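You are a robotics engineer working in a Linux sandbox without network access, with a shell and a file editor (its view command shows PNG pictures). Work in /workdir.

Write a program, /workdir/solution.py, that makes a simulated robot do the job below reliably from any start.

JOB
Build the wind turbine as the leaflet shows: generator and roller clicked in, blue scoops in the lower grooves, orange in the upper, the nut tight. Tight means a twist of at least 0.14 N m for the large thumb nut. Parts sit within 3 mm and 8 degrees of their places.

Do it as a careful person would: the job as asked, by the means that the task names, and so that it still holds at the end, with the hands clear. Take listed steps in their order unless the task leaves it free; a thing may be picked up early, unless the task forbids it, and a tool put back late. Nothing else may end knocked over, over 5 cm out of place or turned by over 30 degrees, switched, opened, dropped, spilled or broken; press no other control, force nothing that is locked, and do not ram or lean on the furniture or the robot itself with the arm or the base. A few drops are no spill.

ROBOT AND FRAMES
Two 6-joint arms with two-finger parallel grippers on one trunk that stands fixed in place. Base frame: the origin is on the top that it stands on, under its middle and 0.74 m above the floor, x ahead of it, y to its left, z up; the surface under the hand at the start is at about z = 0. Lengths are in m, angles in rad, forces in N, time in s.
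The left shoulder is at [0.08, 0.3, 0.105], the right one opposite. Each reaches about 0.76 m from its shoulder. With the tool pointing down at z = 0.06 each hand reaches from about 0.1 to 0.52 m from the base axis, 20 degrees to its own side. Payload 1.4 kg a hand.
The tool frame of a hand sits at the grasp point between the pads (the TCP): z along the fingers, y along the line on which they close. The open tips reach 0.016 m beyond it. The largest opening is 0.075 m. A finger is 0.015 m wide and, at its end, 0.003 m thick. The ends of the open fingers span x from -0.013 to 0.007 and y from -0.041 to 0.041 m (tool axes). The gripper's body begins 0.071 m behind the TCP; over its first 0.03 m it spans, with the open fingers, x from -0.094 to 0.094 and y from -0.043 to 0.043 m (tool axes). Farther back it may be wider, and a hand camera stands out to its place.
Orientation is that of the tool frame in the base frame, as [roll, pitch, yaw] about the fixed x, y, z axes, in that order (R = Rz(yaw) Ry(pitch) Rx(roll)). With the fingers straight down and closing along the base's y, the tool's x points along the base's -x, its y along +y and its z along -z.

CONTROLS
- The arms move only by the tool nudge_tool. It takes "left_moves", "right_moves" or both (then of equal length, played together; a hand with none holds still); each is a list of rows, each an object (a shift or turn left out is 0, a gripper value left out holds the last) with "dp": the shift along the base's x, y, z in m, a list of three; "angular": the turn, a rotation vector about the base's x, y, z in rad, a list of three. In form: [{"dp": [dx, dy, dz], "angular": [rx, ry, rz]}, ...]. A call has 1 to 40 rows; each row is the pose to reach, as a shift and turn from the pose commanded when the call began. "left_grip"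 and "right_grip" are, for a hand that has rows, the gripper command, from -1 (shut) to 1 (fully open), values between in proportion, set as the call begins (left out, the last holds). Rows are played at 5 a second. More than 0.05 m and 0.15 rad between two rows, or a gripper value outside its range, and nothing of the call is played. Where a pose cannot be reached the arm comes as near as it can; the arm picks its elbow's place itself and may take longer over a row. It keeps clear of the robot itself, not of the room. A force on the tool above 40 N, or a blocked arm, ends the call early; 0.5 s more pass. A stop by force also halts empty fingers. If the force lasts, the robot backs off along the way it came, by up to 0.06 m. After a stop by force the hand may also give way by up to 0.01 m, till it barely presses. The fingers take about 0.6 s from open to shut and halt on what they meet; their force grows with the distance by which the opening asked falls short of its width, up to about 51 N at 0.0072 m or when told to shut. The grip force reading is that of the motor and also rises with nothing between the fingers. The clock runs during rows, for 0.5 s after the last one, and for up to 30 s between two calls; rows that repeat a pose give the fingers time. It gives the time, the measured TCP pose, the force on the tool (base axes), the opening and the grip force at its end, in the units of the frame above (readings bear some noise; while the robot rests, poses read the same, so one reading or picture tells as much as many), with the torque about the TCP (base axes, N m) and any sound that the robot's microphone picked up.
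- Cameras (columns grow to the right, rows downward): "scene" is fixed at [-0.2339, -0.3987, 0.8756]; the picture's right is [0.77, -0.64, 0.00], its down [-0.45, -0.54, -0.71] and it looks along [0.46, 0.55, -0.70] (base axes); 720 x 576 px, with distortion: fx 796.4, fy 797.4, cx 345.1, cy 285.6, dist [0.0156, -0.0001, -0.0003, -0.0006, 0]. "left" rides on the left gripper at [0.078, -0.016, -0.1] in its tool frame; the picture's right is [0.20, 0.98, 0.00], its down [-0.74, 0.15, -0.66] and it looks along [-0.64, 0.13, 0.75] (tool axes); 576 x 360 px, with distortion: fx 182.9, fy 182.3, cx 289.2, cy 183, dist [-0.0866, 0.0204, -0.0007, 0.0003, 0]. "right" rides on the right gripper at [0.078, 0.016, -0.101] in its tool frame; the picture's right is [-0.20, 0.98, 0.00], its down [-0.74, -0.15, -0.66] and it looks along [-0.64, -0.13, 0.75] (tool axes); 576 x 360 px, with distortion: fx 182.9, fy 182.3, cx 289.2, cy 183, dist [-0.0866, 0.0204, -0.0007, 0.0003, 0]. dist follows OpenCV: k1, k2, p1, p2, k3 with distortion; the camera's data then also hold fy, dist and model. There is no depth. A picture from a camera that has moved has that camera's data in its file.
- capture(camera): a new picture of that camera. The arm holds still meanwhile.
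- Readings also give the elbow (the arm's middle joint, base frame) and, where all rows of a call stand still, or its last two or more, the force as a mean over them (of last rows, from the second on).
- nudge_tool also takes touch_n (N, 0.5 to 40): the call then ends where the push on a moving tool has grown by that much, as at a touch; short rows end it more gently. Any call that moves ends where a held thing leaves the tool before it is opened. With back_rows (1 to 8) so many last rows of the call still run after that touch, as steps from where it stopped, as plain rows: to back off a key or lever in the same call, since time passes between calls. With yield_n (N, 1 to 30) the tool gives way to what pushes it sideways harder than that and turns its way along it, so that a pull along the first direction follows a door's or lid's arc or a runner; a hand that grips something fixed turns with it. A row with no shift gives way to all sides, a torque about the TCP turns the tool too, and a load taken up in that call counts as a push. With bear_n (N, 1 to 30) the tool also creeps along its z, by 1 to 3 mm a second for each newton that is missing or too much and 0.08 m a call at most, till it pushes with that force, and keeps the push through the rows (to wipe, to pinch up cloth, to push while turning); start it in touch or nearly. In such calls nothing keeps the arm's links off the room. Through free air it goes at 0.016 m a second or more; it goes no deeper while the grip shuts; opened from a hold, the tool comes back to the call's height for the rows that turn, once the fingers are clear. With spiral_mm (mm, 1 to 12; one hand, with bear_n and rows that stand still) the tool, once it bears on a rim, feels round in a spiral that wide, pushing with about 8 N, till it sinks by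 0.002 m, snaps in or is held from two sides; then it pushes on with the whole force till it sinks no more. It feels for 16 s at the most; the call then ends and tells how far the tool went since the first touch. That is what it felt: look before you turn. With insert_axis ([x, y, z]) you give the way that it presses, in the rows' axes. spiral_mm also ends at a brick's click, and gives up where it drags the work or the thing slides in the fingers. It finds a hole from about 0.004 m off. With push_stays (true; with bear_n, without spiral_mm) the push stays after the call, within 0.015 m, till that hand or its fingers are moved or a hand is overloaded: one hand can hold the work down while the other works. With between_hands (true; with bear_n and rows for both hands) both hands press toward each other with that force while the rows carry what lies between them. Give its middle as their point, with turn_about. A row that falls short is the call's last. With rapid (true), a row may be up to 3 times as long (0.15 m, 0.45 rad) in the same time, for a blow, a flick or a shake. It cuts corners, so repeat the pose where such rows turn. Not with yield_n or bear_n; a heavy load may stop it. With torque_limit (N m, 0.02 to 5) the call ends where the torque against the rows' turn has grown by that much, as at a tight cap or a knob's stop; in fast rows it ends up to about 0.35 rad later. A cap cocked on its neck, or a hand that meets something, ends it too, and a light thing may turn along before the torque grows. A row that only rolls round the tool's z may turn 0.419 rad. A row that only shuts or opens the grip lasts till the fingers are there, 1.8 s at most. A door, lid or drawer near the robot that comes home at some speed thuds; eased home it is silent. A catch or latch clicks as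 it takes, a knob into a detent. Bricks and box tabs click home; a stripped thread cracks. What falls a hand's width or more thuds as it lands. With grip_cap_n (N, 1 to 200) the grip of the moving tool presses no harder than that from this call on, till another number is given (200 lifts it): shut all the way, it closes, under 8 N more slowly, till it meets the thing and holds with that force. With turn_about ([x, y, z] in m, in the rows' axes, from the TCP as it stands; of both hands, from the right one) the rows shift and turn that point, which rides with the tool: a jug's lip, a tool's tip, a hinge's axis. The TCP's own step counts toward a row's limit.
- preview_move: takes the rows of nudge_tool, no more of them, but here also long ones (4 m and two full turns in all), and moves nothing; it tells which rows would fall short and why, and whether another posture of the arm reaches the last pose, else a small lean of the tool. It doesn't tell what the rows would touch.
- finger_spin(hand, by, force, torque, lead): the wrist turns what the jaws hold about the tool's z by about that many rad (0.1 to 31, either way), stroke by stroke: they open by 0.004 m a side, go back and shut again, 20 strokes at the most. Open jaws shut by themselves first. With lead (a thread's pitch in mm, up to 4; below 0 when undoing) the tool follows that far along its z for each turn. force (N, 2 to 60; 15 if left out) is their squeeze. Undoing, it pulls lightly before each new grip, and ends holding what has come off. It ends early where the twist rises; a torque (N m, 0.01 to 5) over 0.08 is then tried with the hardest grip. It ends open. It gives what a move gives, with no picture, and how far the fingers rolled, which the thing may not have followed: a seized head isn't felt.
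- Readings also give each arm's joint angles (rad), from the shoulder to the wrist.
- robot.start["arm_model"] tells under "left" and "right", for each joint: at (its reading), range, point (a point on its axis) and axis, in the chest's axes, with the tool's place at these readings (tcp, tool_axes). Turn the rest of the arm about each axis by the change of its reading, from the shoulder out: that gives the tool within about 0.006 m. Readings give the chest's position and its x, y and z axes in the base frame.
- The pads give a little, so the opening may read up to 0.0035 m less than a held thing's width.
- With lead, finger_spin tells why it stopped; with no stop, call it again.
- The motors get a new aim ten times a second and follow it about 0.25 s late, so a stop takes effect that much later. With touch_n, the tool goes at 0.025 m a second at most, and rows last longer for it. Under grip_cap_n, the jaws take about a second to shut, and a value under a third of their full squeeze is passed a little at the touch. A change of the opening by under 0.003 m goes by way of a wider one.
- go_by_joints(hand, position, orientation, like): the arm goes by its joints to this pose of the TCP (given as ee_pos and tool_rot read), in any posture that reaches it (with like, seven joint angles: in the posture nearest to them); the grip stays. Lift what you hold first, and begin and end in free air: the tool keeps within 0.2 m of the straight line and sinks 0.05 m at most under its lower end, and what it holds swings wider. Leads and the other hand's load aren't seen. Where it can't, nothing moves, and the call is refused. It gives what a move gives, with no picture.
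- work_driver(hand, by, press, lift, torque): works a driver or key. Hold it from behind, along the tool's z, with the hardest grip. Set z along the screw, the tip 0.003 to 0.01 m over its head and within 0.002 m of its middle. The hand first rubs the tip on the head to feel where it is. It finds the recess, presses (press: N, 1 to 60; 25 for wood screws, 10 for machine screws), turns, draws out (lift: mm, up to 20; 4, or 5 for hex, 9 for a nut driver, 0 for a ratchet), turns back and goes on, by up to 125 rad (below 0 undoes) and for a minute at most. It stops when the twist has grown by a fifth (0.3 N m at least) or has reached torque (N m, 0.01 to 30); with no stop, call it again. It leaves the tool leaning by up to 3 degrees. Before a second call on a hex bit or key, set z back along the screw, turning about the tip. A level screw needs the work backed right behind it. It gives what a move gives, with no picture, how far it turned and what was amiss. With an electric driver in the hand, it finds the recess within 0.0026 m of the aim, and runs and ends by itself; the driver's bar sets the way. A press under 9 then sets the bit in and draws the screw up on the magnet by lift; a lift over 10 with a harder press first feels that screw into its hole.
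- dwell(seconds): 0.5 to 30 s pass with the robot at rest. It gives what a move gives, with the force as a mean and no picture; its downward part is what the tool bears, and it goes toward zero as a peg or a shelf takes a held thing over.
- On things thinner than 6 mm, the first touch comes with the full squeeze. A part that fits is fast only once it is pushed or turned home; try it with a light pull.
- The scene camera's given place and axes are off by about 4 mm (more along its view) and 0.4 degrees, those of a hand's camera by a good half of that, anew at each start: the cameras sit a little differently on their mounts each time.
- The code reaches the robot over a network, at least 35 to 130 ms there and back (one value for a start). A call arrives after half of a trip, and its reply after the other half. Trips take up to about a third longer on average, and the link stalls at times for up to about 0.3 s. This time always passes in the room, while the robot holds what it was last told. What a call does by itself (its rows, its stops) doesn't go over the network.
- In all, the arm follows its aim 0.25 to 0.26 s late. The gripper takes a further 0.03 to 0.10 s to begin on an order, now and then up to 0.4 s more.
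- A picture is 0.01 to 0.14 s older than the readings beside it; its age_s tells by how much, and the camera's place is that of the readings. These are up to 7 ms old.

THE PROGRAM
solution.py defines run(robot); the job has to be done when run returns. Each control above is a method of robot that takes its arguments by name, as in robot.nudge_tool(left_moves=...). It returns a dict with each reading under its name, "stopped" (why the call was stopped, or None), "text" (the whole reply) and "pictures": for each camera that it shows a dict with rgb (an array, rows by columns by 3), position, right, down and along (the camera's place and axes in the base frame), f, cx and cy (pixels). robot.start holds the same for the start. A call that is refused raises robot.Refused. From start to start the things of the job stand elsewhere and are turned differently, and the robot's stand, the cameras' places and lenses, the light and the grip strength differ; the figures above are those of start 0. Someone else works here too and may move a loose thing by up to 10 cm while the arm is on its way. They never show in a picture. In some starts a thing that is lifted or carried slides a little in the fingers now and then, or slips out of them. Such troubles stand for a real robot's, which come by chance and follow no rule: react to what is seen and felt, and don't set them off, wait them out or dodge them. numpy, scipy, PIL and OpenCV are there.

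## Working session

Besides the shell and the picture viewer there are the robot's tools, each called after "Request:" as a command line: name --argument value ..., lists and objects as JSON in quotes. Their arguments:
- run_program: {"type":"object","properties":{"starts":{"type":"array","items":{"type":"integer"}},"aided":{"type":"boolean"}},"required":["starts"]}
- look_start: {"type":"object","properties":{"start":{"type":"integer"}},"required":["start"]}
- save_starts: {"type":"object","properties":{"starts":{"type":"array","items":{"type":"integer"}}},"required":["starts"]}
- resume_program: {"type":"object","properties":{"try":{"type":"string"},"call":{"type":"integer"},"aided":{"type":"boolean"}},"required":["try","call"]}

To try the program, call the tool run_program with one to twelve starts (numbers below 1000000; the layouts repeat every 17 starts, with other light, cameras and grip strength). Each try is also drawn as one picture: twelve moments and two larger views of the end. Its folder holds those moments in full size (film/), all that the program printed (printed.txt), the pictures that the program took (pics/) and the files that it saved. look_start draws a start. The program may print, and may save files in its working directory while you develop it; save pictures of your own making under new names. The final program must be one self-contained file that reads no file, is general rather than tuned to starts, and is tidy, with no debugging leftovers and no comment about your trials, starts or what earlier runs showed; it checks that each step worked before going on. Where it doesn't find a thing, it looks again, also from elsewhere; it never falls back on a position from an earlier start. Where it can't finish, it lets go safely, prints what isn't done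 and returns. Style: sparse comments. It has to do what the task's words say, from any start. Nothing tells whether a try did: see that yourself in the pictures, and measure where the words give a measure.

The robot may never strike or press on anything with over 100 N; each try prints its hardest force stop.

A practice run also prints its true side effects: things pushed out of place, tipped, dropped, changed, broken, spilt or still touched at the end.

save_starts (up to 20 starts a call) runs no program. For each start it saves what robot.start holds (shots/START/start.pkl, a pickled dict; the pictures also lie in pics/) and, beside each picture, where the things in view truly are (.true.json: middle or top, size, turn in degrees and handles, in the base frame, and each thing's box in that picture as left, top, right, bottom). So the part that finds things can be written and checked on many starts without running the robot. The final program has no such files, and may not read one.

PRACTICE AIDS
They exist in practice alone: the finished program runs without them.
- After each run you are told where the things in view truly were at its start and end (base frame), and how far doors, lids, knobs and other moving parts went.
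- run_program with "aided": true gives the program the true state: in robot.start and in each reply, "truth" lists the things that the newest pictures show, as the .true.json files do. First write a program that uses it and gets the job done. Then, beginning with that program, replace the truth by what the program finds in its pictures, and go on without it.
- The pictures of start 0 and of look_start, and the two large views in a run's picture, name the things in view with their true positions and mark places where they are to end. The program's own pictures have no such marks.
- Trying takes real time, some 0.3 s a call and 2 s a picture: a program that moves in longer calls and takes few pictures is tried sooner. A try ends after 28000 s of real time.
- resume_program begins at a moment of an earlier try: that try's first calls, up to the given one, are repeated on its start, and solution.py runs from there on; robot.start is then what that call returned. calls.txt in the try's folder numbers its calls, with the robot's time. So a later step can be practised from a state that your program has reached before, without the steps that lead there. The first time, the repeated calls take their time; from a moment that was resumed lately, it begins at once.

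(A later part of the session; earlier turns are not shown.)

```bash
cd /workdir && cat dev/c_vision.py dev/d_body.py
```

```text
from b_shapes import *


# ------------------------------------------------------------------ vision

def twists_about(points, axes):
    """Motions (shift at the origin, turn) of unit turns about these axes, one a column."""
    return np.hstack([np.cross(points, axes), axes]).T


class Node:
    """A frame within its parent's frame; one of a kind has that kind's shape."""

    def __init__(self, pose, parent=None, kind=None):
        self.state, self.parent, self.kind, self.shape = pose, parent, kind, SHAPES.get(kind)

    @property
    def world(self):
        return self.parent.world @ self.state if self.parent else self.state

    def chain(self):
        return [self] + (self.parent.chain() if self.parent else [])

    def correct(self, state, step):
        self.state = state.plus(step)

    def twists(self):
        axes = self.parent.world.R if self.parent else np.eye(3)
        return np.hstack([np.vstack([axes, 0 * axes]), twists_about(self.world.p, axes.T)])


def doubt(xy, z=0.01, lean=0.01, yaw=0.01):
    """Covariance of a pose from standard deviations in mm and degrees."""
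    return np.diag(np.square([xy * MM, xy * MM, z * MM, lean * DEG, lean * DEG, yaw * DEG]))


def camera_pose(picture):
    u, _, vt = np.linalg.svd(np.array([picture['right'], picture['down'], picture['along']]).T)
    return Pose(picture['position'], u @ vt)


class View:
    """A white-balanced picture in opponent colours, with its lens and its camera's frame."""

    def __init__(self, picture, node):
        self.node = node
        self.focal = np.array([picture['f'], picture.get('fy', picture['f'])])
        self.centre = np.array([picture['cx'], picture['cy']])
        self.dist = np.array(picture.get('dist', np.zeros(5)), float)
        rgb = np.asarray(picture['rgb'], np.float32)
        coarse = cv2.resize(rgb, None, fx=0.125, fy=0.125, interpolation=cv2.INTER_AREA).reshape(-1, 3)
        coarse = coarse[coarse.mean(1) >= 0.7 * np.percentile(coarse.mean(1), 70)]
        tint = np.median(coarse / (coarse.mean(1, keepdims=True) + 1e-3), axis=0)
        self.image = cv2.transform(rgb, OPPONENT * np.float32(140 / np.median(coarse.mean(1)) / tint))
        self.limits = np.array(rgb.shape[1::-1]) - 1

    def project(self, points):
        q = self.node.world.local(points)
        z = np.maximum(q[..., 2], 0.3 * norm(q) + 1e-9)
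        x, y = q[..., 0] / z, q[..., 1] / z
        k1, k2, p1, p2, k3 = self.dist
        rr = x * x + y * y
        k = 1 + rr * (k1 + rr * (k2 + rr * k3))
        return np.stack([x * k + 2 * p1 * x * y + p2 * (rr + 2 * x * x),
                         y * k + p1 * (rr + 2 * y * y) + 2 * p2 * x * y], -1) * self.focal + self.centre

    def rays(self, pixels):
        flat = cv2.undistortPointsIter(((pixels - self.centre) / self.focal).reshape(-1, 1, 2), np.eye(3), self.dist,
                                       None, None, (cv2.TERM_CRITERIA_COUNT, 12, 0))[:, 0]
        return unit(np.c_[flat, np.ones(len(flat))]) @ self.node.world.R.T

    def inside(self, pixels, margin=2.0):
        return np.all((pixels >= margin) & (pixels <= self.limits - margin), axis=-1)

    def scale(self, point):
        """Length that one pixel covers at this point."""
        return max(self.node.world.local(point)[2], 0.03) / self.focal[0]


def sample(image, pixels, method=cv2.INTER_LINEAR):
    flat = np.asarray(pixels, np.float32).reshape(-1, 2)
    padded = np.zeros((len(flat) // 1024 + 1, 1024, 2), np.float32)
    padded.reshape(-1, 2)[:len(flat)] = flat
    values = cv2.remap(image, padded, None, method, borderMode=cv2.BORDER_REPLICATE)
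    return values.reshape(-1, *image.shape[2:])[:len(flat)].reshape(pixels.shape[:-1] + image.shape[2:])


def cast(things, eye, rays):
    """Distance to the first of the things that each ray meets, and the paint there."""
    depth, paint = np.full(len(rays), np.inf), np.zeros(len(rays), int)
    for thing in things:
        pose = thing.world
        middle = pose(thing.shape.middle) - eye
        along = np.maximum(rays @ middle, 0)
        near = np.flatnonzero(middle @ middle - along ** 2 < thing.shape.size ** 2)
        own_eye, own_rays = pose.local(eye), rays[near] @ pose.R
        for solid in thing.shape.solids if len(near) else ():
            t = solid.depth(own_eye, own_rays)
            closer = t < depth[near]
            depth[near[closer]], paint[near[closer]] = t[closer], solid.paint
    return depth, paint


EDGE_NOISE = 0.5


class Outline:
    """The visible edges of a thing in a view, each with the likeliest steps in colour across it."""

    def __init__(self, view, thing, scene, reach):
        self.view, self.thing, self.count, self.found = view, thing, 0, 0
        pose, eye = thing.world, view.node.world.p
        step = 3 * view.scale(pose(thing.shape.middle))
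        curves = [c for solid in thing.shape.solids for c in solid.curves(pose.local(eye), step)]
        if not curves:
            return
        points, tangents, outs = (np.vstack(part) for part in zip(*curves))
        pixels = view.project(pose(points))
        keep = np.flatnonzero(view.inside(pixels, 3))
        sight = pose(points[keep] + 0.2 * MM * outs[keep]) - eye
        keep = keep[cast(scene, eye, unit(sight))[0] > norm(sight) - 0.1 * MM]
        if not len(keep):
            return
        pixels = pixels[keep]
        along = unit(view.project(pose(points[keep] + 0.1 * MM * tangents[keep])) - pixels)
        across = along[:, ::-1] * (1, -1)
        paints = cast(scene, eye, view.rays(np.vstack([pixels - across, pixels + across])))[1].reshape(2, -1)
        change = SHADES[paints[1]] - SHADES[paints[0]]
        coloured = norm(change[:, 1:]) > 20
        shiny = (paints == PAINT['steel']).any(0) & (np.abs(change[:, 0]) < 65) & ~coloured
        good = (paints[0] != paints[1]) & (coloured | shiny | (np.abs(change[:, 0]) > 30))
        good &= (paints != PAINT['unknown']).all(0)
        if not good.any():
            return
        change[shiny, 0] = 45
        probe = change * np.where(coloured[:, None], (0.01, 1, 1), (1, 0, 0))
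        probe = (probe / np.maximum(np.sum(probe * change, 1, keepdims=True), 1))[good]
        self.index = keep[good]
        self.points, self.across, self.count = points[keep[good]], across[good], int(good.sum())
        beside = view.project(pose(self.points + MM * outs[keep[good]])) - pixels[good]
        self.outward = np.sign(np.sum(beside * self.across, 1))
        offsets = np.arange(-reach - 1, reach + 1.01, 0.5)
        grid = pixels[good, None] + offsets[:, None] * self.across[:, None]
        strip = sample(view.image, grid + np.array([-1, 0, 1])[:, None, None, None] * along[good, None], cv2.INTER_CUBIC)
        profile = np.einsum('nkc,nc->nk', strip.mean(0), probe)
        slope = (profile[:, 3:] + profile[:, 2:-1] - profile[:, 1:-2] - profile[:, :-3]) / 2
        slope = np.where(shiny[good, None], np.abs(slope), slope)
        before, here, after = slope[:, :-2], slope[:, 1:-1], slope[:, 2:]
        strength = np.where((here >= before) & (here > after) & (here > 0.06), here, 0)
        where = offsets[2:-3] + 0.25 + 0.25 * (after - before) / np.maximum(2 * here - before - after, 1e-6)
        best = np.argsort(-strength, axis=1)[:, :3]
        strength = np.take_along_axis(strength, best, 1)
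        self.contrast, self.strength = strength, strength / np.maximum(strength[:, :1], 0.2)
        self.steps = np.take_along_axis(where, best, 1) + np.sum(pixels[good] * self.across, 1, keepdims=True)

    def misfit(self, slack):
        """Misses (pixels), their weights, and their gradients for a motion of the thing."""
        points = self.thing.world(self.points)
        seen = np.sum(self.view.project(points + 1e-5 * np.eye(4, 3)[:, None]) * self.across, -1)
        misses = seen[3][:, None] - self.steps
        trust = self.strength ** 2 / (1 + (misses / slack) ** 2) ** 2
        rows, pick = np.arange(self.count), trust.argmax(1)
        self.miss, self.weight = misses[rows, pick], trust[rows, pick]
        self.found = int(np.sum((np.abs(self.miss) < 1.0) & (self.weight > 0)))
        self.evidence = np.sum(np.minimum(self.contrast[rows, pick], 0.3) / (1 + (self.miss / 0.8) ** 4))
        gradient = (seen[:3] - seen[3]).T / 1e-5
        return self.miss, self.weight, np.hstack([gradient, np.cross(points, gradient)])

    def information(self, slack):
        """Normal equations for a motion of the thing against the camera; the last column is their right side."""
        miss, weight, gradient = self.misfit(slack)
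        J = np.hstack([gradient, miss[:, None], self.across, self.outward[:, None]])
        A = J.T @ (J * weight[:, None]) / EDGE_NOISE ** 2
        # A whole outline may lie a little off or look a little too wide; that is eliminated here.
        rides_along = self.view.node.parent and self.thing.parent is self.view.node.parent
        bias = np.square((0.3, 0.3, 0.6) if rides_along else (0.15, 0.15, 0.15))
        return A[:6, :7] - A[:6, 7:] @ np.linalg.solve(A[7:, 7:] + np.diag(1 / bias), A[7:, :7])


def matched(outlines, thing=None):
    """How many edge points were found, and how many should show."""
    own = [o for o in outlines if thing is None or o.thing is thing]
    return sum(o.found for o in own), sum(o.count for o in own)


def agrees(outlines, thing, share):
    """Whether this share of the thing's edges was found, or too little of it shows to tell."""
    found, count = matched(outlines, thing)
    return count < 10 or found >= share * count


class Belief:
    """One Gaussian over the errors of many frames."""

    def __init__(self):
        self.slots, self.cov = {}, np.zeros((0, 0))

    def assume(self, node, cov):
        if node not in self.slots:
            self.slots[node] = slice(len(self.cov), len(self.cov) + len(cov))
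            self.cov = np.pad(self.cov, (0, len(cov)))
        self.cov[self.slots[node]] = self.cov[:, self.slots[node]] = 0
        return self.loosen(node, cov)

    def loosen(self, node, cov):
        if node.kind in ROUND:
            spin = np.r_[0, 0, 0, node.state.R[:, 2]]
            cov = (np.eye(6) - np.outer(spin, spin)) @ cov @ (np.eye(6) - np.outer(spin, spin))
        self.cov[self.slots[node], self.slots[node]] += cov
        return self

    def forget_all_but(self, things, kinds):
        """Drops the frames of these kinds that are no longer among the things."""
        kept = {node: slot for node, slot in self.slots.items() if node.kind not in kinds or node in things}
        index = np.r_[tuple(kept.values())]
        self.cov = self.cov[np.ix_(index, index)]
        self.slots = {node: slice(*np.searchsorted(index, (slot.start, slot.stop))) for node, slot in kept.items()}

    def fade(self, node, keep, variance):
        """Keeps a share of each of the node's errors and makes the rest unknown again."""
        self.cov[self.slots[node]] *= keep[:, None]
        self.cov[:, self.slots[node]] *= keep
        self.loosen(node, np.diag(variance * (1 - keep ** 2)))
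        node.correct(node.state * keep, 0)

    def attach(self, node, parent, keep):
        """Makes the node ride with a new parent. The matrix keep maps its errors to those that remain."""
        motion = self.twists(node) - self.twists(parent)
        node.state, node.parent = parent.world.inv() @ node.world, parent
        change = np.eye(len(self.cov))
        change[self.slots[node]] = keep @ np.linalg.solve(node.twists(), motion)
        self.cov = change @ self.cov @ change.T
        return self

    def snapshot(self):
        return {node: node.state for node in self.slots}, self.cov.copy()

    def restore(self, snapshot):
        self.apply(snapshot[0], np.zeros(len(self.cov)))
        self.cov = snapshot[1].copy()

    def apply(self, states, step):
        for node, slot in self.slots.items():
            node.correct(states[node], step[slot])

    def twists(self, node):
        T = np.zeros((6, len(self.cov)))
        for link in node.chain():
            if link in self.slots:
                T[:, self.slots[link]] = link.twists()
        return T

    def fit(self, sightings, reaches, guess=0):
        """Moves the frames till the outlines match. A sighting is (view, things to match, all that may hide them)."""
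        states, prior = self.snapshot()
        step, outlines = np.zeros(len(prior)) + guess, []
        self.apply(states, step)
        for reach in reaches:
            outlines = [Outline(view, thing, scene, reach) for view, things, scene in sightings for thing in things]
            outlines = [o for o in outlines if o.count]
            for slack in (0.7, 0.45, 0.3):
                H, g = np.zeros_like(prior), np.zeros(len(prior))
                for outline in outlines:
                    A = outline.information(max(slack * reach, 0.9))
                    T = self.twists(outline.thing) - self.twists(outline.view.node)
                    H += T.T @ A[:, :6] @ T
                    g += T.T @ A[:, 6]
                cov = np.linalg.solve(np.eye(len(prior)) + prior @ H, prior)
                self.cov, step = (cov + cov.T) / 2, cov @ (H @ step - g)
                self.apply(states, step)
        return outlines
from c_vision import *


# ---------------------------------------------------------- the arm's body

def weight_torques(hand, q):
    tool, points, axes = forward(hand, q)
    masses = np.array([0, 1.24, 0.85, 0.46, 0.35, 0.65])
    centres = np.array([points[0], (points[1] + points[2]) / 2, (points[2] + points[3]) / 2,
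                        (points[3] + 3 * points[4]) / 4 + 0.04 * axes[4], points[4] + 0.036 * tool.R[:, 2],
                        tool((-0.044, 0, -0.09))])
    return np.array([np.cross(masses[j:] @ (centres[j:] - points[j]), -9.81 * UP) @ axes[j] for j in range(6)])


class Tool(Node):
    """The true tool frame. Its errors: joint zeros, sag under weight, wander with posture, and the arm's seat."""
    SAG = np.array([0, 0.55, 0.45, 5.5, 8, 0]) * 1e-3
    PLAY = np.array([1.2, 0, 0, 2.5, 1.9, 1.0]) * 1e-3
    VARIANCE = np.square(1e-3 * np.array([15, 15, 15, 35, 35, 35, 0, 0.4, 0.4, 3.5, 6, 0,
                                          0.8, 0.6, 0.6, 1.5, 1.5, 1.5, 4, 4, 3, 8, 12, 0]))

    def __init__(self, hand, q):
        super().__init__(np.zeros(24))
        self.hand, self.q, self.trend = hand, q, np.zeros(6)
        self.follow(q)

    def follow(self, q):
        """Takes a new reading; gives the share of each error that outlasts the move."""
        moved, self.q, self.torques = q - self.q, q, weight_torques(self.hand, q)
        self.trend = np.clip(self.trend + moved / 0.002, -1, 1)
        self.correct(self.state, 0)
        return np.repeat([1, 1, np.exp(-0.01 - norm(moved) / 0.5), 1], 6)

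    def bend(self, torques):
        zeros, sag, wander, _ = self.state.reshape(4, 6)
        return zeros + (self.SAG + sag) * torques + wander + self.PLAY * np.clip(torques / 0.15 - self.trend, -1, 1)

    def correct(self, state, step):
        self.state = state + step
        root = Pose(arm_root(self.hand))
        self.seat = root.plus(self.state[18:]) @ root.inv()
        self.angles = self.q + self.bend(self.torques)
        pose, self.points, self.axes = forward(self.hand, self.angles)
        self.pose = self.seat @ pose

    @property
    def world(self):
        return self.pose

    def twists(self):
        joints = twists_about(self.seat(self.points), self.axes @ self.seat.R.T)
        return np.hstack([joints, joints * self.torques, joints, Node(Pose(arm_root(self.hand))).twists()])

    def angles_for(self, pose):
        return inverse(self.hand, self.seat.inv() @ pose)

    def pose_at(self, angles):
        return self.seat @ forward(self.hand, angles)[0]

    def reading_at(self, angles):
        """The pose that is read when the joints truly stand at these angles."""
        return forward(self.hand, angles - self.bend(weight_torques(self.hand, angles - self.state[:6])))[0]

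    def room(self, angles):
        return -1.0 if angles is None else min(joint_room(angles), joint_room(angles - self.state[:6]))


def link_balls(hand, q):
    """Balls that fill the arm from the shoulder to the gripper's motor."""
    tool, points, axes = forward(hand, q)
    crook = points[2] + 0.06 * rot_z(q[0]) @ rot_y(q[1] + q[2]) @ UP
    centres = np.vstack([np.linspace(points[1], points[2], 7), np.linspace(crook, points[3], 7), points[4],
                         points[4] + 0.055 * axes[4], (points[3] + points[4]) / 2 + 0.04 * axes[4],
                         tool((-0.044, 0, -0.12))])
    return centres, MM * np.array([55, 42, 38, 38, 38, 42, 55, 55, 40, 36, 36, 36, 40, 48, 40, 42, 42, 36])


@functools.lru_cache(maxsize=None)
def hand_balls(hand, gap_mm):
    """Balls that fill the camera, the palm and the fingers, in the tool's frame."""
    balls = [(87, -18 * SIDE[hand], -111, 19)]
    balls += [(x, -(6 + 0.14 * x) * SIDE[hand], -111, 6) for x in range(-8, 70, 8)]
    balls += [(x, y, -84, 18) for x in (-80, -62, -44, -26, -9) for y in (-28, 0, 28)]
    balls += [(x, side * (gap_mm / 2 + 12), -63, 12) for x in (-84, -64, -44, -24, -5) for side in (1, -1)]
    for z, back, thick in ((14, -8, 3), (8, -12, 4), (2, -16, 5), (-5, -21, 6), (-14, -28, 8), (-25, -36, 12),
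                           (-38, -45, 18), (-50, -56, 24)):
        balls += [(x, side * (gap_mm + thick) / 2, z, thick / 2)
                  for x in np.linspace(back + thick / 2, 7 - thick / 2, 4) for side in (1, -1)]
    balls = np.array(balls) * MM
    return balls[:, :3], balls[:, 3]


def camera_mount(hand):
    side = SIDE[hand]
    return camera_pose({'position': (0.0782, -0.0162 * side, -0.1007), 'right': (0.2031 * side, 0.9792, 0),
                        'down': (-0.7385, 0.1532 * side, -0.6566), 'along': (-0.643, 0.1333 * side, 0.7542)})
```

```bash
cd /workdir && cat dev/e_find.py dev/f_arm.py
```

```text
from d_body import *


# ----------------------------------------------------------- finding parts

SCOOPS = ('blue', 'orange')
HUES = {'pine': (163, 210, 0.2), 'green': (135, 170, 0.35), 'blue': (230, 280, 0.33), 'orange': (41, 64, 0.45),
        'yellow': (64, 95, 0.45), 'red': (10, 42, 0.45), 'slate': (205, 295, 0.08)}
# Per kind: the paint that gives it away, that patch's height, and a radius within and one beyond it (mm).
PATCHES = {'base': ('pine', 13, 40, 100), 'disc': ('green', 3, 45, 60), 'plate': ('white', 3, 47, 57),
           'wheel': ('yellow', 9, 19, 31), 'blue': ('blue', 26, 6, 44), 'orange': ('orange', 26, 6, 44),
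           'generator': ('slate', 13, 10, 31), 'nut': ('black', 8, 11, 26), 'roller': ('red', 6, 4, 16),
           'bearing': ('black', 8, 7.5, 11)}
CELL = 0.0015


def paint_map(view, paint):
    """How much each pixel looks like the paint; against the table, it stands out by about 1."""
    light, a, b = cv2.split(cv2.GaussianBlur(view.image, (0, 0), 0.7))
    light = np.maximum(light, 0) + 6
    saturation = np.hypot(a, b) / light
    if paint not in HUES:
        return np.log(light * (1 + saturation)) / -0.7 if paint == 'black' else np.log(light) / 0.22 - 4 * saturation
    low, high, least = HUES[paint]
    if paint == 'slate':
        saturation = np.minimum(saturation, 0.5 - saturation)
    hue = np.degrees(np.arctan2(b, a)) % 360
    return np.clip(np.minimum(hue - low, high - hue) / 4 + 0.5, 0, 1) * np.clip(saturation / least - 0.5, 0, 1)


def table_grid(low, high, z):
    x, y = np.meshgrid(np.arange(low[0], high[0], CELL), np.arange(low[1], high[1], CELL), indexing='ij')
    return np.stack([x, y, np.full_like(x, z)], -1)


def in_sight(view, scene, points):
    flat = points.reshape(-1, 3)
    sight = flat - view.node.world.p
    free = cast(scene, view.node.world.p, unit(sight))[0] > norm(sight)
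    return (free & view.inside(view.project(flat))).reshape(points.shape[:-1])


def bare(view, scene, grid):
    """Where on a grid nothing known covers the picture."""
    coarse, eye = grid[2::4, 2::4], view.node.world.p
    empty = np.isinf(cast(scene, eye, unit(coarse.reshape(-1, 3) - eye))[0]).reshape(coarse.shape[:2])
    return (cv2.resize(np.float32(empty), grid.shape[1::-1]) > 0.6) & view.inside(view.project(grid))


def patch_places(view, paints, kind, scene, low, high):
    """Places between two corners where a patch like the kind's shows, the likeliest first."""
    _, z, within, beyond = PATCHES[kind]
    grid = table_grid(np.subtract(low, beyond * MM), np.add(high, beyond * MM), z * MM)
    values = np.where(bare(view, scene, grid), sample(paints, view.project(grid)), np.float32('nan'))
    score = np.zeros_like(values)
    for way in polar(np.arange(20) * np.pi / 10, MM / CELL)[:, :2]:
        inner, outer = (np.roll(values, np.round(r * way).astype(int), (0, 1)) for r in (within, beyond))
        score += np.nan_to_num(np.clip(inner - outer, -0.6, 0.6)) / 12
    score = cv2.GaussianBlur(score, (0, 0), 1) * np.all((grid[..., :2] >= low) & (grid[..., :2] <= high), axis=-1)
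    while score.max() > 0.12:
        place = grid[np.unravel_index(score.argmax(), score.shape)]
        score[norm(grid - place) < max(0.6 * beyond, 12) * MM] = 0
        yield place * (1, 1, 0)


def stencil(view, thing, margin):
    """A grid of pixels round the thing, with the thing's depth and its softened patch on it."""
    middle = thing.world(thing.shape.middle)
    reach = (thing.shape.size + margin) / view.scale(middle)
    steps = np.linspace(-reach, reach, 48)
    pixels = view.project(middle) + np.stack(np.meshgrid(steps, steps), -1)
    depth, paint = (x.reshape(48, 48) for x in cast([thing], view.node.world.p, view.rays(pixels)))
    patch = np.float32(paint == PAINT[PATCHES[thing.kind][0]])
    return pixels, depth, cv2.GaussianBlur(patch, (0, 0), max(24 / reach, 0.5))


def slide_into_place(view, paints, thing):
    """Shifts the thing on the table to where its patch matches best; gives the match."""
    pixels, _, patch = stencil(view, thing, 20 * MM)
    template = np.float32(1.15 * patch - cv2.GaussianBlur(patch, (0, 0), 2))
    match = cv2.filter2D(sample(paints, pixels) - 0.5, -1, template, borderType=cv2.BORDER_REPLICATE)[12:37, 12:37]
    row, column = np.unravel_index(match.argmax(), match.shape)
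    middle, eye = thing.world(thing.shape.middle), view.node.world.p
    ray = view.rays(view.project(middle) + pixels[row + 12, column + 12] - pixels[24, 24])[0]
    thing.state = thing.state.shifted(eye + ray * (middle - eye)[2] / ray[2] - middle)
    return match.max()


def likeness(view, paints, thing, scene):
    """How well the thing's patch shows where it should, from 0 to 1; None if it is mostly hidden."""
    pixels, depth, patch = stencil(view, thing, 2 * MM)
    other = cast(scene, view.node.world.p, view.rays(pixels))[0].reshape(depth.shape)
    near = cv2.dilate(np.uint8(np.isfinite(depth)), np.ones((7, 7))) > 0
    if thing.kind == 'bearing':
        heights = view.node.world.p[2] + depth * view.rays(pixels)[:, 2].reshape(depth.shape)
        near = heights > thing.world.p[2] + thing.shape.height - MM
    shown = near & view.inside(pixels) & (depth <= other)
    least = {'black': 0.75, 'pine': 0.25}.get(PATCHES[thing.kind][0], 0.45)
    if patch[shown].sum() <= least * patch.sum() or patch[shown].std() < 0.1:
        return None
    (own, shared), (_, seen) = np.cov(patch[shown], sample(paints, pixels)[shown])
    return np.clip(shared / own / 0.7, 0, 1) * max(shared, 0) / np.sqrt(own * seen + 1e-12)


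def groove_yaw(view, plate, scene):
    """The turn of a plate at which its grooves lie on the darkest lines."""
    arc = np.linspace(0.1, np.pi - 0.1, 14)
    lines = GROOVE.p + polar(arc, np.array([[17.0], [14.3], [19.7]]) * MM, GROOVE_DEPTH)
    yaws = np.arange(0, 360, 2) * DEG
    points = np.array([upright(plate.world.p, yaw)(lines) for yaw in yaws])
    light = sample(view.image, view.project(points))[..., 0]
    darker = np.clip(light[:, 1:].min(1) - light[:, 0], -10, 30) * in_sight(view, scene, points[:, 0] + 2 * MM * UP)
    return yaws[darker.sum(1).reshape(3, -1).sum(0).argmax()]


def overlaps(thing, scene):
    if thing.kind == 'base':
        return False
    body = thing.shape.solids[0]
    foot = thing.world(polar(body.arc(MM), body.radius - MM, 2.7 * MM))
    return any(other.shape.solids[0].distance(other.world.local(foot)).min() < 0.5 * MM for other in scene)


def match_at(view, paints, kind, place, scene):
    """The best match (score, thing) for a thing of this kind that stands near a place."""
    tries = [Node(upright(place, -np.pi / 2), None, kind)]
    if kind in SCOOPS:
        tries = [Node(upright(place - polar(yaw, 0.008), yaw), None, kind) for yaw in np.arange(0, 360, 20) * DEG]
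    if PATCHES[kind][0] in HUES:
        tries.sort(key=lambda thing: -slide_into_place(view, paints, thing))
    matches = []
    for thing in tries[:3]:
        sighting = [(view, [thing], scene + [thing])]
        Belief().assume(thing, doubt(6, yaw=15)).fit(sighting, (np.clip(min(thing.shape.radius / 4, 5 * MM) / view.scale(place), 2, 9),))
        if kind == 'plate':
            thing.state = upright(thing.state.p, groove_yaw(view, thing, scene + [thing]))
        found, count = matched(Belief().assume(thing, doubt(6, yaw=15)).fit(sighting, (3, 2)))
        alike = 0 if overlaps(thing, scene) else likeness(view, paints, thing, scene) or 0
        matches.append((alike * found / max(count, 10), thing))
    return max(matches, key=lambda match: match[0])


def find(view, kind, scene, low, high):
    """The best match (score, thing) for a thing that stands between two corners and is not yet in the scene."""
    paints, best = paint_map(view, PATCHES[kind][0]), (0.0, None)
    for place in itertools.islice(patch_places(view, paints, kind, scene, low, high), 8):
        best = max(best, match_at(view, paints, kind, place, scene), key=lambda match: match[0])
        if best[0] > 0.85:
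            break
    return best
from e_find import *


# ------------------------------------------------------------- moving arms

class Setback(Exception):
    """A step did not work out."""


WIDEST = 0.075


class Arm:
    def __init__(self, cell, hand):
        self.cell, self.hand, self.held, self.calibrated, self.surveys = cell, hand, None, False, 0
        self.settled, self.parked, self.held_gap = False, False, 0.0
        self.slack = np.array([2, 3.7, 4.5, 10, 11.5, 11.5]) * 1e-3
        self.aim = self.reading = self.pose_in(cell.robot.start)
        self.tool = Tool(hand, inverse(hand, self.reading))
        self.camera = Node(camera_mount(hand), self.tool)
        self.fingers = [Node(Pose(), self.tool, kind) for kind in ('finger+', 'finger-')]
        self.palm, self.links, self.fittings = Node(Pose(), self.tool, 'palm'), Node(Pose()), Node(Pose(), self.tool)
        cell.belief.assume(self.tool, np.diag(Tool.VARIANCE)).assume(self.camera, doubt(1.8, 2, 0.25, 0.25))
        self.read(cell.robot.start)

    def pose_in(self, reply):
        return Pose(reply[self.hand + '_ee_pos'], Rotation.from_euler('xyz', reply[self.hand + '_tool_rot']).as_matrix())

    def read(self, reply):
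        self.reading, self.gap = self.pose_in(reply), reply[self.hand + '_finger_gap']
        self.force, self.torque = (np.array(reply[self.hand + key]) for key in ('_contact_force', '_wrist_torque'))
        self.cell.belief.fade(self.tool, self.tool.follow(inverse(self.hand, self.reading)), Tool.VARIANCE)
        for finger, side in zip(self.fingers, (1, -1)):
            finger.state = Pose((0, side * self.gap / 2, 0))
        self.links.state, self.links.shape = self.tool.seat, Shape(Balls(*link_balls(self.hand, self.tool.angles)))
        centres, radii = hand_balls(self.hand, round(self.gap / MM))
        behind = centres[:, 2] < -0.06
        self.fittings.shape = Shape(Balls(centres[behind], radii[behind] + 5 * MM))

    def play(self, aims, gap=None, **options):
        """Sends the aims as rows; gives the last reply."""
        self.parked = False
        if gap is not None:
            options[self.hand + '_grip'] = float(np.clip(2 * gap / WIDEST - 1, -1, 1))
        for first in range(0, len(aims), 40):
            steps = [aim.minus(self.aim) for aim in aims[first:first + 40]]
            options[self.hand + '_moves'] = [{'dp': s[:3].tolist(), 'angular': s[3:].tolist()} for s in steps]
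            reply = self.cell.take(self.cell.robot.nudge_tool(**options))
            if reply['stopped']:
                self.aim, self.settled = self.reading, False
                break
            self.aim = self.aim.plus(steps[-1])
        if self.held and self.gap < max(self.held_gap - 5 * MM, 1.2 * MM):
            kind, self.held = self.held.kind, None
            raise Setback(f'the {kind} slipped out of the fingers')
        return reply

    def settle(self):
        """Gives the robot the present aim as an absolute pose, so that both count shifts from the same one."""
        self.cell.take(self.cell.robot.go_by_joints(hand=self.hand, position=self.aim.p.tolist(),
                                                    orientation=Rotation.from_matrix(self.aim.R).as_euler('xyz').tolist()))
        self.settled = True

    def ramp(self, aim, speed, start=None):
        """Aims along a straight line."""
        start = start or self.aim
        step = aim.minus(start)
        rows = int(max(norm(step[:3]) / (0.2 * speed), norm(step[3:]) / 0.1)) + 1
        return [start.plus(step * (i + 1) / rows) for i in range(rows)]

    def grip(self, gap, force=200):
        self.play([self.aim] * (3 if gap else 5), gap, grip_cap_n=force)

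    def aim_for(self, pose):
        angles = self.tool.angles_for(pose)
        if self.tool.room(angles) < -0.02:
            raise Setback('a pose is out of reach')
        return self.tool.reading_at(angles)

    def lag(self):
        return inverse(self.hand, self.aim) - self.tool.q

    def slide(self, pose, speed=0.06):
        """A straight move. Each joint's aim leads by the slack that friction takes up."""
        goal, lag = inverse(self.hand, self.aim_for(pose)), np.clip(self.lag(), -1.6 * self.slack, 1.6 * self.slack)
        way = np.tanh((goal - self.tool.q) / 0.002)
        lead = lag + (self.slack * way - lag * np.abs(way)) * np.where(lag * np.sign(way) > self.slack / 2, 0.4, 1)
        start, aim = (forward(self.hand, angles + lead)[0] for angles in (self.tool.q, goal))
        return self.play(self.ramp(aim, speed, start) + [aim])

    def rise(self):
        """Straight up over everything, leaning outward as the wrist demands."""
        pose, across = self.tool.world, self.tool.axes[1]
        lean = 0.5 + self.tool.angles[1:4].sum()
        self.slide(pose.plus(np.r_[max(0.265 - pose.p[2], 0) * UP, -max(lean, 0) * across]), 0.12)

    def clearance(self, postures, obstacles, gap=None, load=None):
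        """Least distance of the arm and its load from the obstacles in each posture."""
        hand, radii = hand_balls(self.hand, round((self.gap if gap is None else gap) / MM))
        if load is not None:
            hand, radii = np.vstack([hand, load]), np.r_[radii, np.zeros(len(load))]
        centres, own = [], []
        for angles in postures:
            links, link_radii = link_balls(self.hand, angles)
            balls = forward(self.hand, angles)[0](hand)
            own.append(np.min(Balls(links[:7], link_radii[:7] - 0.01).distance(balls) - radii))
            centres.append(np.vstack([links[3:], balls]))
        radii = np.tile(np.r_[link_radii[3:], radii], len(postures))
        centres = self.tool.seat(np.vstack(centres))
        distance = centres[:, 2] + np.where(radii < 5 * MM, 0.012, 0)
        for thing in obstacles:
            near = np.flatnonzero(norm(centres - thing.world(thing.shape.middle)) < thing.shape.size + radii + 0.05)
            for solid in thing.shape.solids if len(near) else ():
                distance[near] = np.minimum(distance[near], solid.distance(thing.world.local(centres[near])))
        return np.minimum((distance - radii).reshape(len(postures), -1).min(1), own)

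    def load(self):
        return self.held.state(skin(self.held.kind)) if self.held else None

    def posture(self, bearing, reach, height, tilt, swivel=0.0):
        spot = arm_root(self.hand) * (1, 1, 0) + polar(bearing, reach, height)
        return inverse(self.hand, Pose(spot, hand_rotation(bearing, tilt) @ rot_z(-swivel)))

    def route(self, goal):
        """Postures that lead to the goal clear of everything known."""
        start, obstacles, load = self.tool.angles, self.cell.obstacles(self), self.load()
        ends = [self.tool.pose_at(angles) for angles in (start, goal)]
        at_ends = self.clearance([start, goal], obstacles, load=load)
        sides = []
        for angles, pose in zip((start, goal), ends):
            lifted = [self.tool.angles_for(pose.raised(dz)) for dz in (0.03, 0.07, 0.12)]
            lifted += [self.tool.angles_for(pose.shifted(polar(pose.yaw + a, 0.07, 0.03))) for a in np.arange(8) * np.pi / 4]
            lifted += [self.posture(angles[0], *stop, angles[5] * share) for stop in STOPS for share in (0, 1)]
            sides.append([q for q in lifted if self.tool.room(q) > 0.02])
        stops = [start, goal] + sides[0] + sides[1]
        lengths = cdist(stops * JOINT_WEIGHTS, stops * JOINT_WEIGHTS) + 0.03
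        for margin, flare in ((0.025, 0.3), (0.012, 0.15)) if self.calibrated else ((0.05, 0.2), (0.03, 0.1)):
            costs, clear = lengths.copy(), set()
            while True:
                before = dijkstra(costs, indices=1, return_predecessors=True)[1]
                if before[0] < 0:
                    break
                path = [0]
                while path[-1] != 1:
                    path.append(before[path[-1]])
                for i, j in set(zip(path, path[1:])) - clear:
                    between = np.linspace(stops[i], stops[j], int(lengths[i, j] / 0.008))
                    spots = np.array([self.tool.pose_at(angles).p for angles in between])
                    eased = [min(room, 0.7 * room) - MM + flare * np.maximum(norm(spots - end.p) - 0.025, 0)
                             for room, end in zip(at_ends, ends)]
                    if np.any(self.clearance(between, obstacles, load=load) < np.minimum(margin, np.minimum(*eased))):
                        costs[i, j] = costs[j, i] = np.inf
                        break
                    clear.add((i, j))
                else:
                    return [stops[i] for i in path]
        raise Setback('there is no free way for the arm')

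    def leg(self, start, end):
        """Aims from one posture to another, the closer together the nearer the arm is to something."""
        shares = np.linspace(0, 1, int(norm((end - start) * JOINT_WEIGHTS) / 0.006) + 2)
        postures = start + shares[:, None] * (end - start)
        poses = [forward(self.hand, angles)[0] for angles in postures]
        steps = np.array([later.minus(earlier) for earlier, later in zip(poses, poses[1:])])
        way = np.r_[0, np.cumsum(np.maximum(norm(steps[:, :3]), 0.3 * norm(steps[:, 3:])))]
        stride = np.clip(0.7 * self.clearance(postures, self.cell.obstacles(self), load=self.load()), 6 * MM, 0.04)
        stride[[0, -1]] = np.minimum(stride[[0, -1]], 0.02)
        stride = (stride + 0.35 * np.abs(way[:, None] - way)).min(1)
        rows = np.r_[0, np.cumsum(np.diff(way) / stride[1:])]
        shares = np.interp(np.linspace(0, rows[-1], int(rows[-1]) + 2)[1:], rows, shares)
        return [self.tool.reading_at(start + share * (end - start)) for share in shares]

    def travel(self, goal, gap=None):
        """Goes to a pose or posture by a free way."""
        goal = self.tool.angles_for(goal) if isinstance(goal, Pose) else goal
        if self.tool.room(goal) < 0:
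            raise Setback('a pose is out of reach')
        path = self.route(goal)
        aims = self.ramp(self.tool.reading_at(path[0]), 0.1)
        for start, end in zip(path, path[1:]):
            aims += self.leg(start, end)
        reply = self.play(aims + aims[-1:] * 2)
        if not reply['stopped'] and not self.settled:
            self.settle()
        if reply['stopped'] or norm(self.tool.world.p - self.tool.pose_at(goal).p) > 0.025:
            raise Setback(f'the arm stopped short ({reply["stopped"]})')
        self.slack += 0.1 * (np.abs(self.lag()) - self.slack) * (np.abs(path[-1] - path[-2]) > 0.05)
        if gap is not None:
            self.grip(gap)


JOINT_WEIGHTS = np.array([0.35, 0.35, 0.3, 0.22, 0.2, 0.2])
STOPS = ((0.2, 0.14, 0.1), (0.24, 0.27, 0.5), (0.36, 0.28, 0.55), (0.33, 0.15, 0.25))


@functools.lru_cache(maxsize=None)
def skin(kind):
    """Points on a part's sides and bottom."""
    body = SHAPES[kind].solids[0]
    rings = [(solid, solid.radius, z) for solid in SHAPES[kind].solids[:2]
             for z in np.linspace(solid.z0, solid.z1, int((solid.z1 - solid.z0) / 0.01) + 2)]
    rings += [(body, radius, body.z0) for radius in np.arange(0.02, body.radius - 5 * MM, 0.01)]
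    return np.vstack([polar(solid.arc(0.01), radius, z) for solid, radius, z in rings])
```

```bash
cd /workdir && cat dev/g_cell.py dev/h_plan.py
```

```text
from f_arm import *


# ------------------------------------------------------------ the workplace

KIT = {'disc': 1, 'blue': 3, 'orange': 3, 'plate': 2, 'wheel': 1, 'generator': 1, 'nut': 1, 'roller': 1, 'bearing': 1}
GOOD_MATCH = 0.5


class Cell:
    """What is known of the arms, the cameras and the things on the table."""

    def __init__(self, robot):
        self.robot, self.belief = robot, Belief()
        self.scene_camera = Node(camera_pose(robot.start['pictures']['scene']))
        self.belief.assume(self.scene_camera, doubt(3.5, 4.5, 0.3, 0.3))
        self.arms = [Arm(self, hand) for hand in SIDE]
        self.fixtures, self.bounds = [Node(Pose(), None, 'trunk')], []
        self.base, self.loose, self.fitted, self.clicks = None, [], [], 0

    def take(self, reply):
        for arm in self.arms:
            arm.read(reply)
        return self.listen(reply)

    def listen(self, reply):
        for line in reply['text'].splitlines():
            if line.startswith('heard'):
                self.clicks += line.count('snap') - line.count('pop')
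        return reply

    def things(self):
        return [self.base] * bool(self.base) + self.fitted + self.loose + [arm.held for arm in self.arms if arm.held]

    def obstacles(self, arm=None):
        """All that stands on the table and, if an arm is given, the other arm."""
        others = [node for other in self.arms if arm not in (None, other) for node in (other.links, other.fittings, *other.fingers)]
        return self.fixtures + self.bounds + [self.base] * bool(self.base) + self.fitted + self.loose + others

    def scene(self, view):
        """All that may show in a view."""
        bodies = [node for arm in self.arms for node in (arm.links, arm.palm, *arm.fingers)]
        return self.fixtures + self.things() + bodies + [a.fittings for a in self.arms if a.camera is not view.node]

    def view(self, arm=None):
        name = arm.hand if arm else 'scene'
        return View(self.listen(self.robot.capture(camera=name))['pictures'][name], arm.camera if arm else self.scene_camera)

    def sightings(self, views, things):
        return [(view, things, self.scene(view)) for view in views]

    def update(self, views, reaches=(5, 3, 2)):
        """Brings the belief in line with the views; gives the outlines, and the things that are not where expected."""
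        things, before = self.things(), self.belief.snapshot()
        outlines = self.belief.fit(self.sightings(views, things), reaches)
        odd = [thing for thing in things if not agrees(outlines, thing, 0.45)]
        if odd:
            self.belief.restore(before)
            outlines = self.belief.fit(self.sightings(views, [thing for thing in things if thing not in odd]), reaches)
        for part in self.loose:
            self.belief.loosen(part, doubt(0.2, 0, 0, 2))
        return outlines, odd

    def look(self, *views, reaches=(5, 3, 2)):
        """Updates the belief, gives up loose parts that have gone, and seeks the missing ones."""
        odd = self.update(views, reaches)[1]
        for part in set(odd) & set(self.loose):
            again = Belief().assume(part, doubt(4, yaw=15)).fit(self.sightings(views, [part]), (6, 3, 2))
            self.belief.assume(part, doubt(2, yaw=8))
            if not agrees(again, part, 0.65):
                self.loose.remove(part)
        for view in views:
            self.seek(view)
        return odd

    def missing(self, kind):
        return KIT[kind] - sum(thing.kind == kind for thing in self.things())

    def seek(self, view):
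        low, high = (-0.03, self.base.world.p[1] - 0.45), (0.75, self.base.world.p[1] + 0.48)
        if view.node is not self.scene_camera:
            below = view.node.parent.world.p[:2]
            low, high = np.maximum(low, below - 0.3), np.minimum(high, below + 0.3)
        for kind in KIT:
            while self.missing(kind) and np.all(np.subtract(high, low) > 0.05):
                score, part = find(view, kind, self.scene(view), low, high)
                if score < GOOD_MATCH or score < 0.8 and overlaps(part, self.bounds):
                    break
                self.add_loose(part, view)

    def add_loose(self, part, view):
        self.belief.forget_all_but(self.things(), KIT)
        self.loose.append(part)
        SHAPES['other kit'].solids[0].clearings.append(self.base.world.local(part.world.p)[:2])
        self.belief.assume(part, doubt(10, yaw=20)).fit([(view, [part], self.scene(view))], (2,))

    def find_base(self, view):
        score, base = find(view, 'base', self.scene(view), (0.1, -0.6), (0.65, 0.75))
        if score > 0.35:
            self.base = base
            self.fixtures.append(Node(Pose(), base, 'leaflets'))
            self.bounds = [Node(Pose(), base, kind) for kind in ('wall', 'other kit')]
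            self.belief.assume(base, doubt(10, yaw=5)).fit([(view, [base], self.scene(view))], (4, 2))
            self.seek(view)

    def calibrate(self, arm, view):
        """The first match of a hand's view, which may be off by several degrees."""
        self.belief.fit([(view, arm.fingers, [arm.palm, *arm.fingers])], (6, 3, 2))
        before, results = self.belief.snapshot(), []
        for wrist in [(0, 0, 0), *itertools.product((-0.04, 0.04), repeat=3)]:
            guess = np.zeros(len(self.belief.cov))
            guess[self.belief.slots[arm.tool]][3:6] = wrist
            outlines = self.belief.fit([(view, self.things(), self.scene(view))], (20, 10, 5, 3), guess)
            found, count = matched(outlines)
            agreeing = sum(o.count >= 15 and o.found > 0.7 * o.count for o in outlines)
            results.append((found / max(count, 1) * (agreeing >= 2), self.belief.snapshot()))
            self.belief.restore(before)
            if results[-1][0] > 0.75:
                break
        share, best = max(results, key=lambda result: result[0])
        if share > 0.6:
            self.belief.restore(best)
            arm.calibrated = True

    def lookouts(self, arm):
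        """Postures from which the hand's camera sees the table, those that face the base first."""
        facing = heading(self.base.world.p - arm_root(arm.hand))
        for reach, height, tilt in ((0.2, 0.15, 0.1), (0.34, 0.15, 0.15), (0.27, 0.25, 0.45)):
            for turn in (0, -0.6, 0.6, -1.1, 1.1):
                posture = arm.posture(facing + turn * SIDE[arm.hand], reach, height, tilt, 0.4 * turn)
                if arm.tool.room(posture) > 0.02 and arm.clearance([posture], self.obstacles(arm))[0] > (0.02 if arm.calibrated else 0.04):
                    yield posture

    def survey(self, arm, done):
        for posture in self.lookouts(arm):
            if done():
                return
            try:
                arm.travel(posture)
            except Setback:
                continue
            self.look(self.view())
            view = self.view(arm)
            if not arm.calibrated:
                self.calibrate(arm, view)
            if arm.calibrated:
                self.look(view, reaches=(10, 5, 3, 2))
                arm.surveys += 1

    def park(self, arm):
        if not arm.parked:
            postures = [arm.posture(bearing * SIDE[arm.hand], 0.25, 0.2, 0.3) for bearing in (1.2, 0.9, 0.6, 0.3, 0)]
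            arm.travel(postures[np.minimum(arm.clearance(postures, self.obstacles(arm)), 0.05).argmax()])
            arm.parked = True

    def make_way_for(self, arm):
        self.park(self.arms[arm is self.arms[0]])

    def search(self, kind):
        """Looks round with one hand after the other till a loose part of this kind is known."""
        def known():
            return any(part.kind == kind for part in self.loose)

        if not known():
            self.look(self.view(self.arms[0]), self.view())
        for arm in self.arms:
            if not known():
                self.make_way_for(arm)
                self.survey(arm, known)
        if not known():
            raise Setback(f'no {kind} is in sight')

    def complete(self):
        return not any(self.missing(kind) for kind in KIT)

    def explore(self):
        for arm in self.arms:
            arm.rise()
            arm.settle()
        self.find_base(self.view())
        for arm, turn in itertools.product(self.arms, (-0.5, 0.4)):
            if not self.base:
                arm.travel(arm.posture(turn * SIDE[arm.hand], 0.26, 0.3, 0.6))
                self.find_base(self.view())
        if not self.base:
            raise Setback('the base is not in sight')
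        self.arms.sort(key=lambda arm: norm(self.base.world.p - arm_root(arm.hand)))
        builder, helper = self.arms
        self.park(helper)
        self.look(self.view())
        self.survey(builder, lambda: builder.surveys >= 3 and self.complete())
from g_cell import *


# --------------------------------------------------------- choosing grasps

# Width between the pads, height of the finger tips on the part (mm), leans of the hand, the best first (degrees), squeeze (N).
Hold = collections.namedtuple('Hold', 'width tip tilts squeeze')
HOLDS = {
    'generator': Hold(28, 9, (0, 10, 20, 35), 40), 'roller': Hold(14, 2, (10, 0, 20, 35), 40),
    'bearing': Hold(22, 1, (45, 40, 35, 25), 25), 'wheel': Hold(56, 1.5, (45, 40, 35, 25), 25),
    'plate': Hold(18, 43, (37, 42), 40), 'blue': Hold(2, 42, (30, 7, 40, 20, 0, 52), 30), 'orange': Hold(2, 42, (30, 40, 20, 10, 52), 30),
    'disc': Hold(18, 4, (22, 30, 38), 40), 'nut': Hold(30, 2.5, (25, 32, 40), 25),
}
Plan = collections.namedtuple('Plan', 'cost arm part grasp spot')


def grasp_pose(point, yaw, tilt):
    """The tool's pose that has the lowest point of the finger tips at this point of a part."""
    R = hand_rotation(yaw, tilt)
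    forward_by = min(7, 1 + tilt / DEG / 7)
    return Pose(point - R @ (forward_by, 0, 16) * MM + (7 - forward_by) * MM * np.sin(tilt) * UP, R)


def grasps(kind):
    """Ways to hold a part as (cost, the tool's pose in the part's frame)."""
    hold = HOLDS[kind]
    for rank, tilt in enumerate(np.array(hold.tilts) * DEG):
        if kind in SCOOPS:
            for arc, side in itertools.product(np.linspace(-45, 45, 7) * DEG, (-1, 1)):
                yaw = arc + side * np.pi / 2
                pinch = polar(arc, 17, hold.tip) + polar(yaw, 5.5 * tilt - 3.6)
                yield 0.3 * rank + arc ** 2, grasp_pose(pinch * MM, yaw, tilt)
        else:
            for yaw in np.arange(0, 120, 15) * DEG if kind == 'plate' else (0,):
                yield 0.5 * rank, grasp_pose(hold.tip * MM * UP, yaw, tilt)


def turns(kind):
    """Turns about its axis that leave a part as it was."""
    yaws = (0,) if kind in SCOOPS else THIRDS if kind == 'plate' else np.arange(0, 360, 12) * DEG
    return [upright((0, 0, 0), yaw) for yaw in yaws]


def open_gap(kind):
    return min((HOLDS[kind].width + 16) * MM, WIDEST)


def release_gap(kind):
    return (HOLDS[kind].width + 8) * MM


def hover_height(kind):
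    return SHAPES[kind].height + (12 - HOLDS[kind].tip) * MM


def effort(arm, poses, rises, obstacles, gap, slack=1.0):
    """How awkward each tool pose is, taken at each of these heights above it; infinite where it can't be taken."""
    postures = [[arm.tool.angles_for(pose.raised(dz)) for dz in rises] for pose in poses]
    room = np.array([min(map(arm.tool.room, column)) for column in postures])
    costs, within = np.full(len(poses), np.inf), np.flatnonzero(room > 0.04 * slack)
    if len(within):
        free = arm.clearance([q for i in within for q in postures[i]], obstacles, gap).reshape(len(within), -1).min(1)
        wrist = np.array([postures[i][0][4:] for i in within])
        costs[within] = np.where(free > 2.5 * MM * slack, 0.1 / room[within] + 8 * MM / np.clip(free, MM, 0.03) + 0.15 * norm(wrist) ** 2, np.inf)
    return costs


def easiest(arm, places, holds, rises, obstacles, gap):
    """For each grasp, the least effort among these poses of the part, and the number of that pose."""
    costs = effort(arm, [place @ grasp for grasp in holds for place in places], rises, obstacles, gap).reshape(len(holds), -1)
    return costs.min(1), costs.argmin(1)


def free_spots(cell, kind, without, count=10):
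    """Places on the table that have room for a part and lie well within the reach of the building arm."""
    root = arm_root(cell.arms[0].hand) * (1, 1, 0)
    spots = np.array([root + polar(a, r, 0.01) for a in np.arange(-80, 81, 5) * DEG for r in np.arange(0.22, 0.47, 0.03)])
    room = np.min([solid.distance(thing.world.local(spots)) for thing in cell.fixtures + cell.bounds + cell.things()
                   if thing is not without for solid in thing.shape.solids], axis=0) - SHAPES[kind].radius
    merit = np.where(room > 0.015, np.minimum(room, 0.06) - 0.1 * norm(spots - cell.base.world.p), -np.inf)
    chosen = []
    while len(chosen) < count and np.isfinite(merit.max()):
        chosen.append(spots[merit.argmax()] * (1, 1, 0))
        merit[norm(spots - chosen[-1]) < 0.08] = -np.inf
    return chosen


def standing(kind, spots):
    """Different poses of a part on these spots."""
    span = 360 if kind in SCOOPS else 120 if kind == 'plate' else 1
    return [upright(spot, yaw) for spot in spots for yaw in np.arange(0, span, 30) * DEG]


def table_efforts(arm, part, poses, holds):
    """The least effort for each pose of a part on the table and each grasp, and the turn that goes with it."""
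    kind, obstacles = part.kind, [thing for thing in arm.cell.obstacles() if thing is not part]
    results = [easiest(arm, [pose @ turn for turn in turns(kind)], holds, (0, hover_height(kind)), obstacles, open_gap(kind))
               for pose in poses]
    return np.array([costs for costs, _ in results]), np.array([turn for _, turn in results])


def plan_fetch(cell, kind, holds, own_costs, fitting_costs):
    """The easiest way to get a part into the building hand: at once, or by way of a spot on the table."""
    builder, plans = cell.arms[0], []
    parts = [part for part in cell.loose if part.kind == kind]
    for part in parts:
        (costs,), (turn,) = table_efforts(builder, part, [part.world], holds)
        best = np.argmin(costs + own_costs + fitting_costs)
        plans.append(Plan((costs + own_costs + fitting_costs)[best], builder, part, turns(kind)[turn[best]] @ holds[best], None))
    finals = np.argsort(own_costs + fitting_costs)[:2]
    for arm, detour in zip(cell.arms, (3, 6)):
        for part in parts:
            if min(plan.cost for plan in plans) < (own_costs + fitting_costs).min() + detour + 1.5:
                break
            (costs,), (turn,) = table_efforts(arm, part, [part.world], holds)
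            firsts = [i for i in np.argsort(costs + 0.3 * own_costs)[:3] if np.isfinite(costs[i])]
            poses = standing(kind, free_spots(cell, kind, part))
            if firsts and poses:
                onward = table_efforts(builder, part, poses, [holds[i] for i in finals])[0] + (own_costs + fitting_costs)[finals]
                totals = table_efforts(arm, part, poses, [holds[i] for i in firsts])[0] + costs[firsts] + onward.min(1)[:, None]
                totals += 2 * norm([pose.p - part.world.p for pose in poses])[:, None]
                spot, first = np.unravel_index(totals.argmin(), totals.shape)
                best = firsts[first]
                plans.append(Plan(totals.min() + detour, arm, part, turns(kind)[turn[best]] @ holds[best], poses[spot]))
    plan = min(plans, key=lambda plan: plan.cost)
    if np.isinf(plan.cost):
        raise Setback(f'there is no way to grasp the {kind}')
    return plan
```

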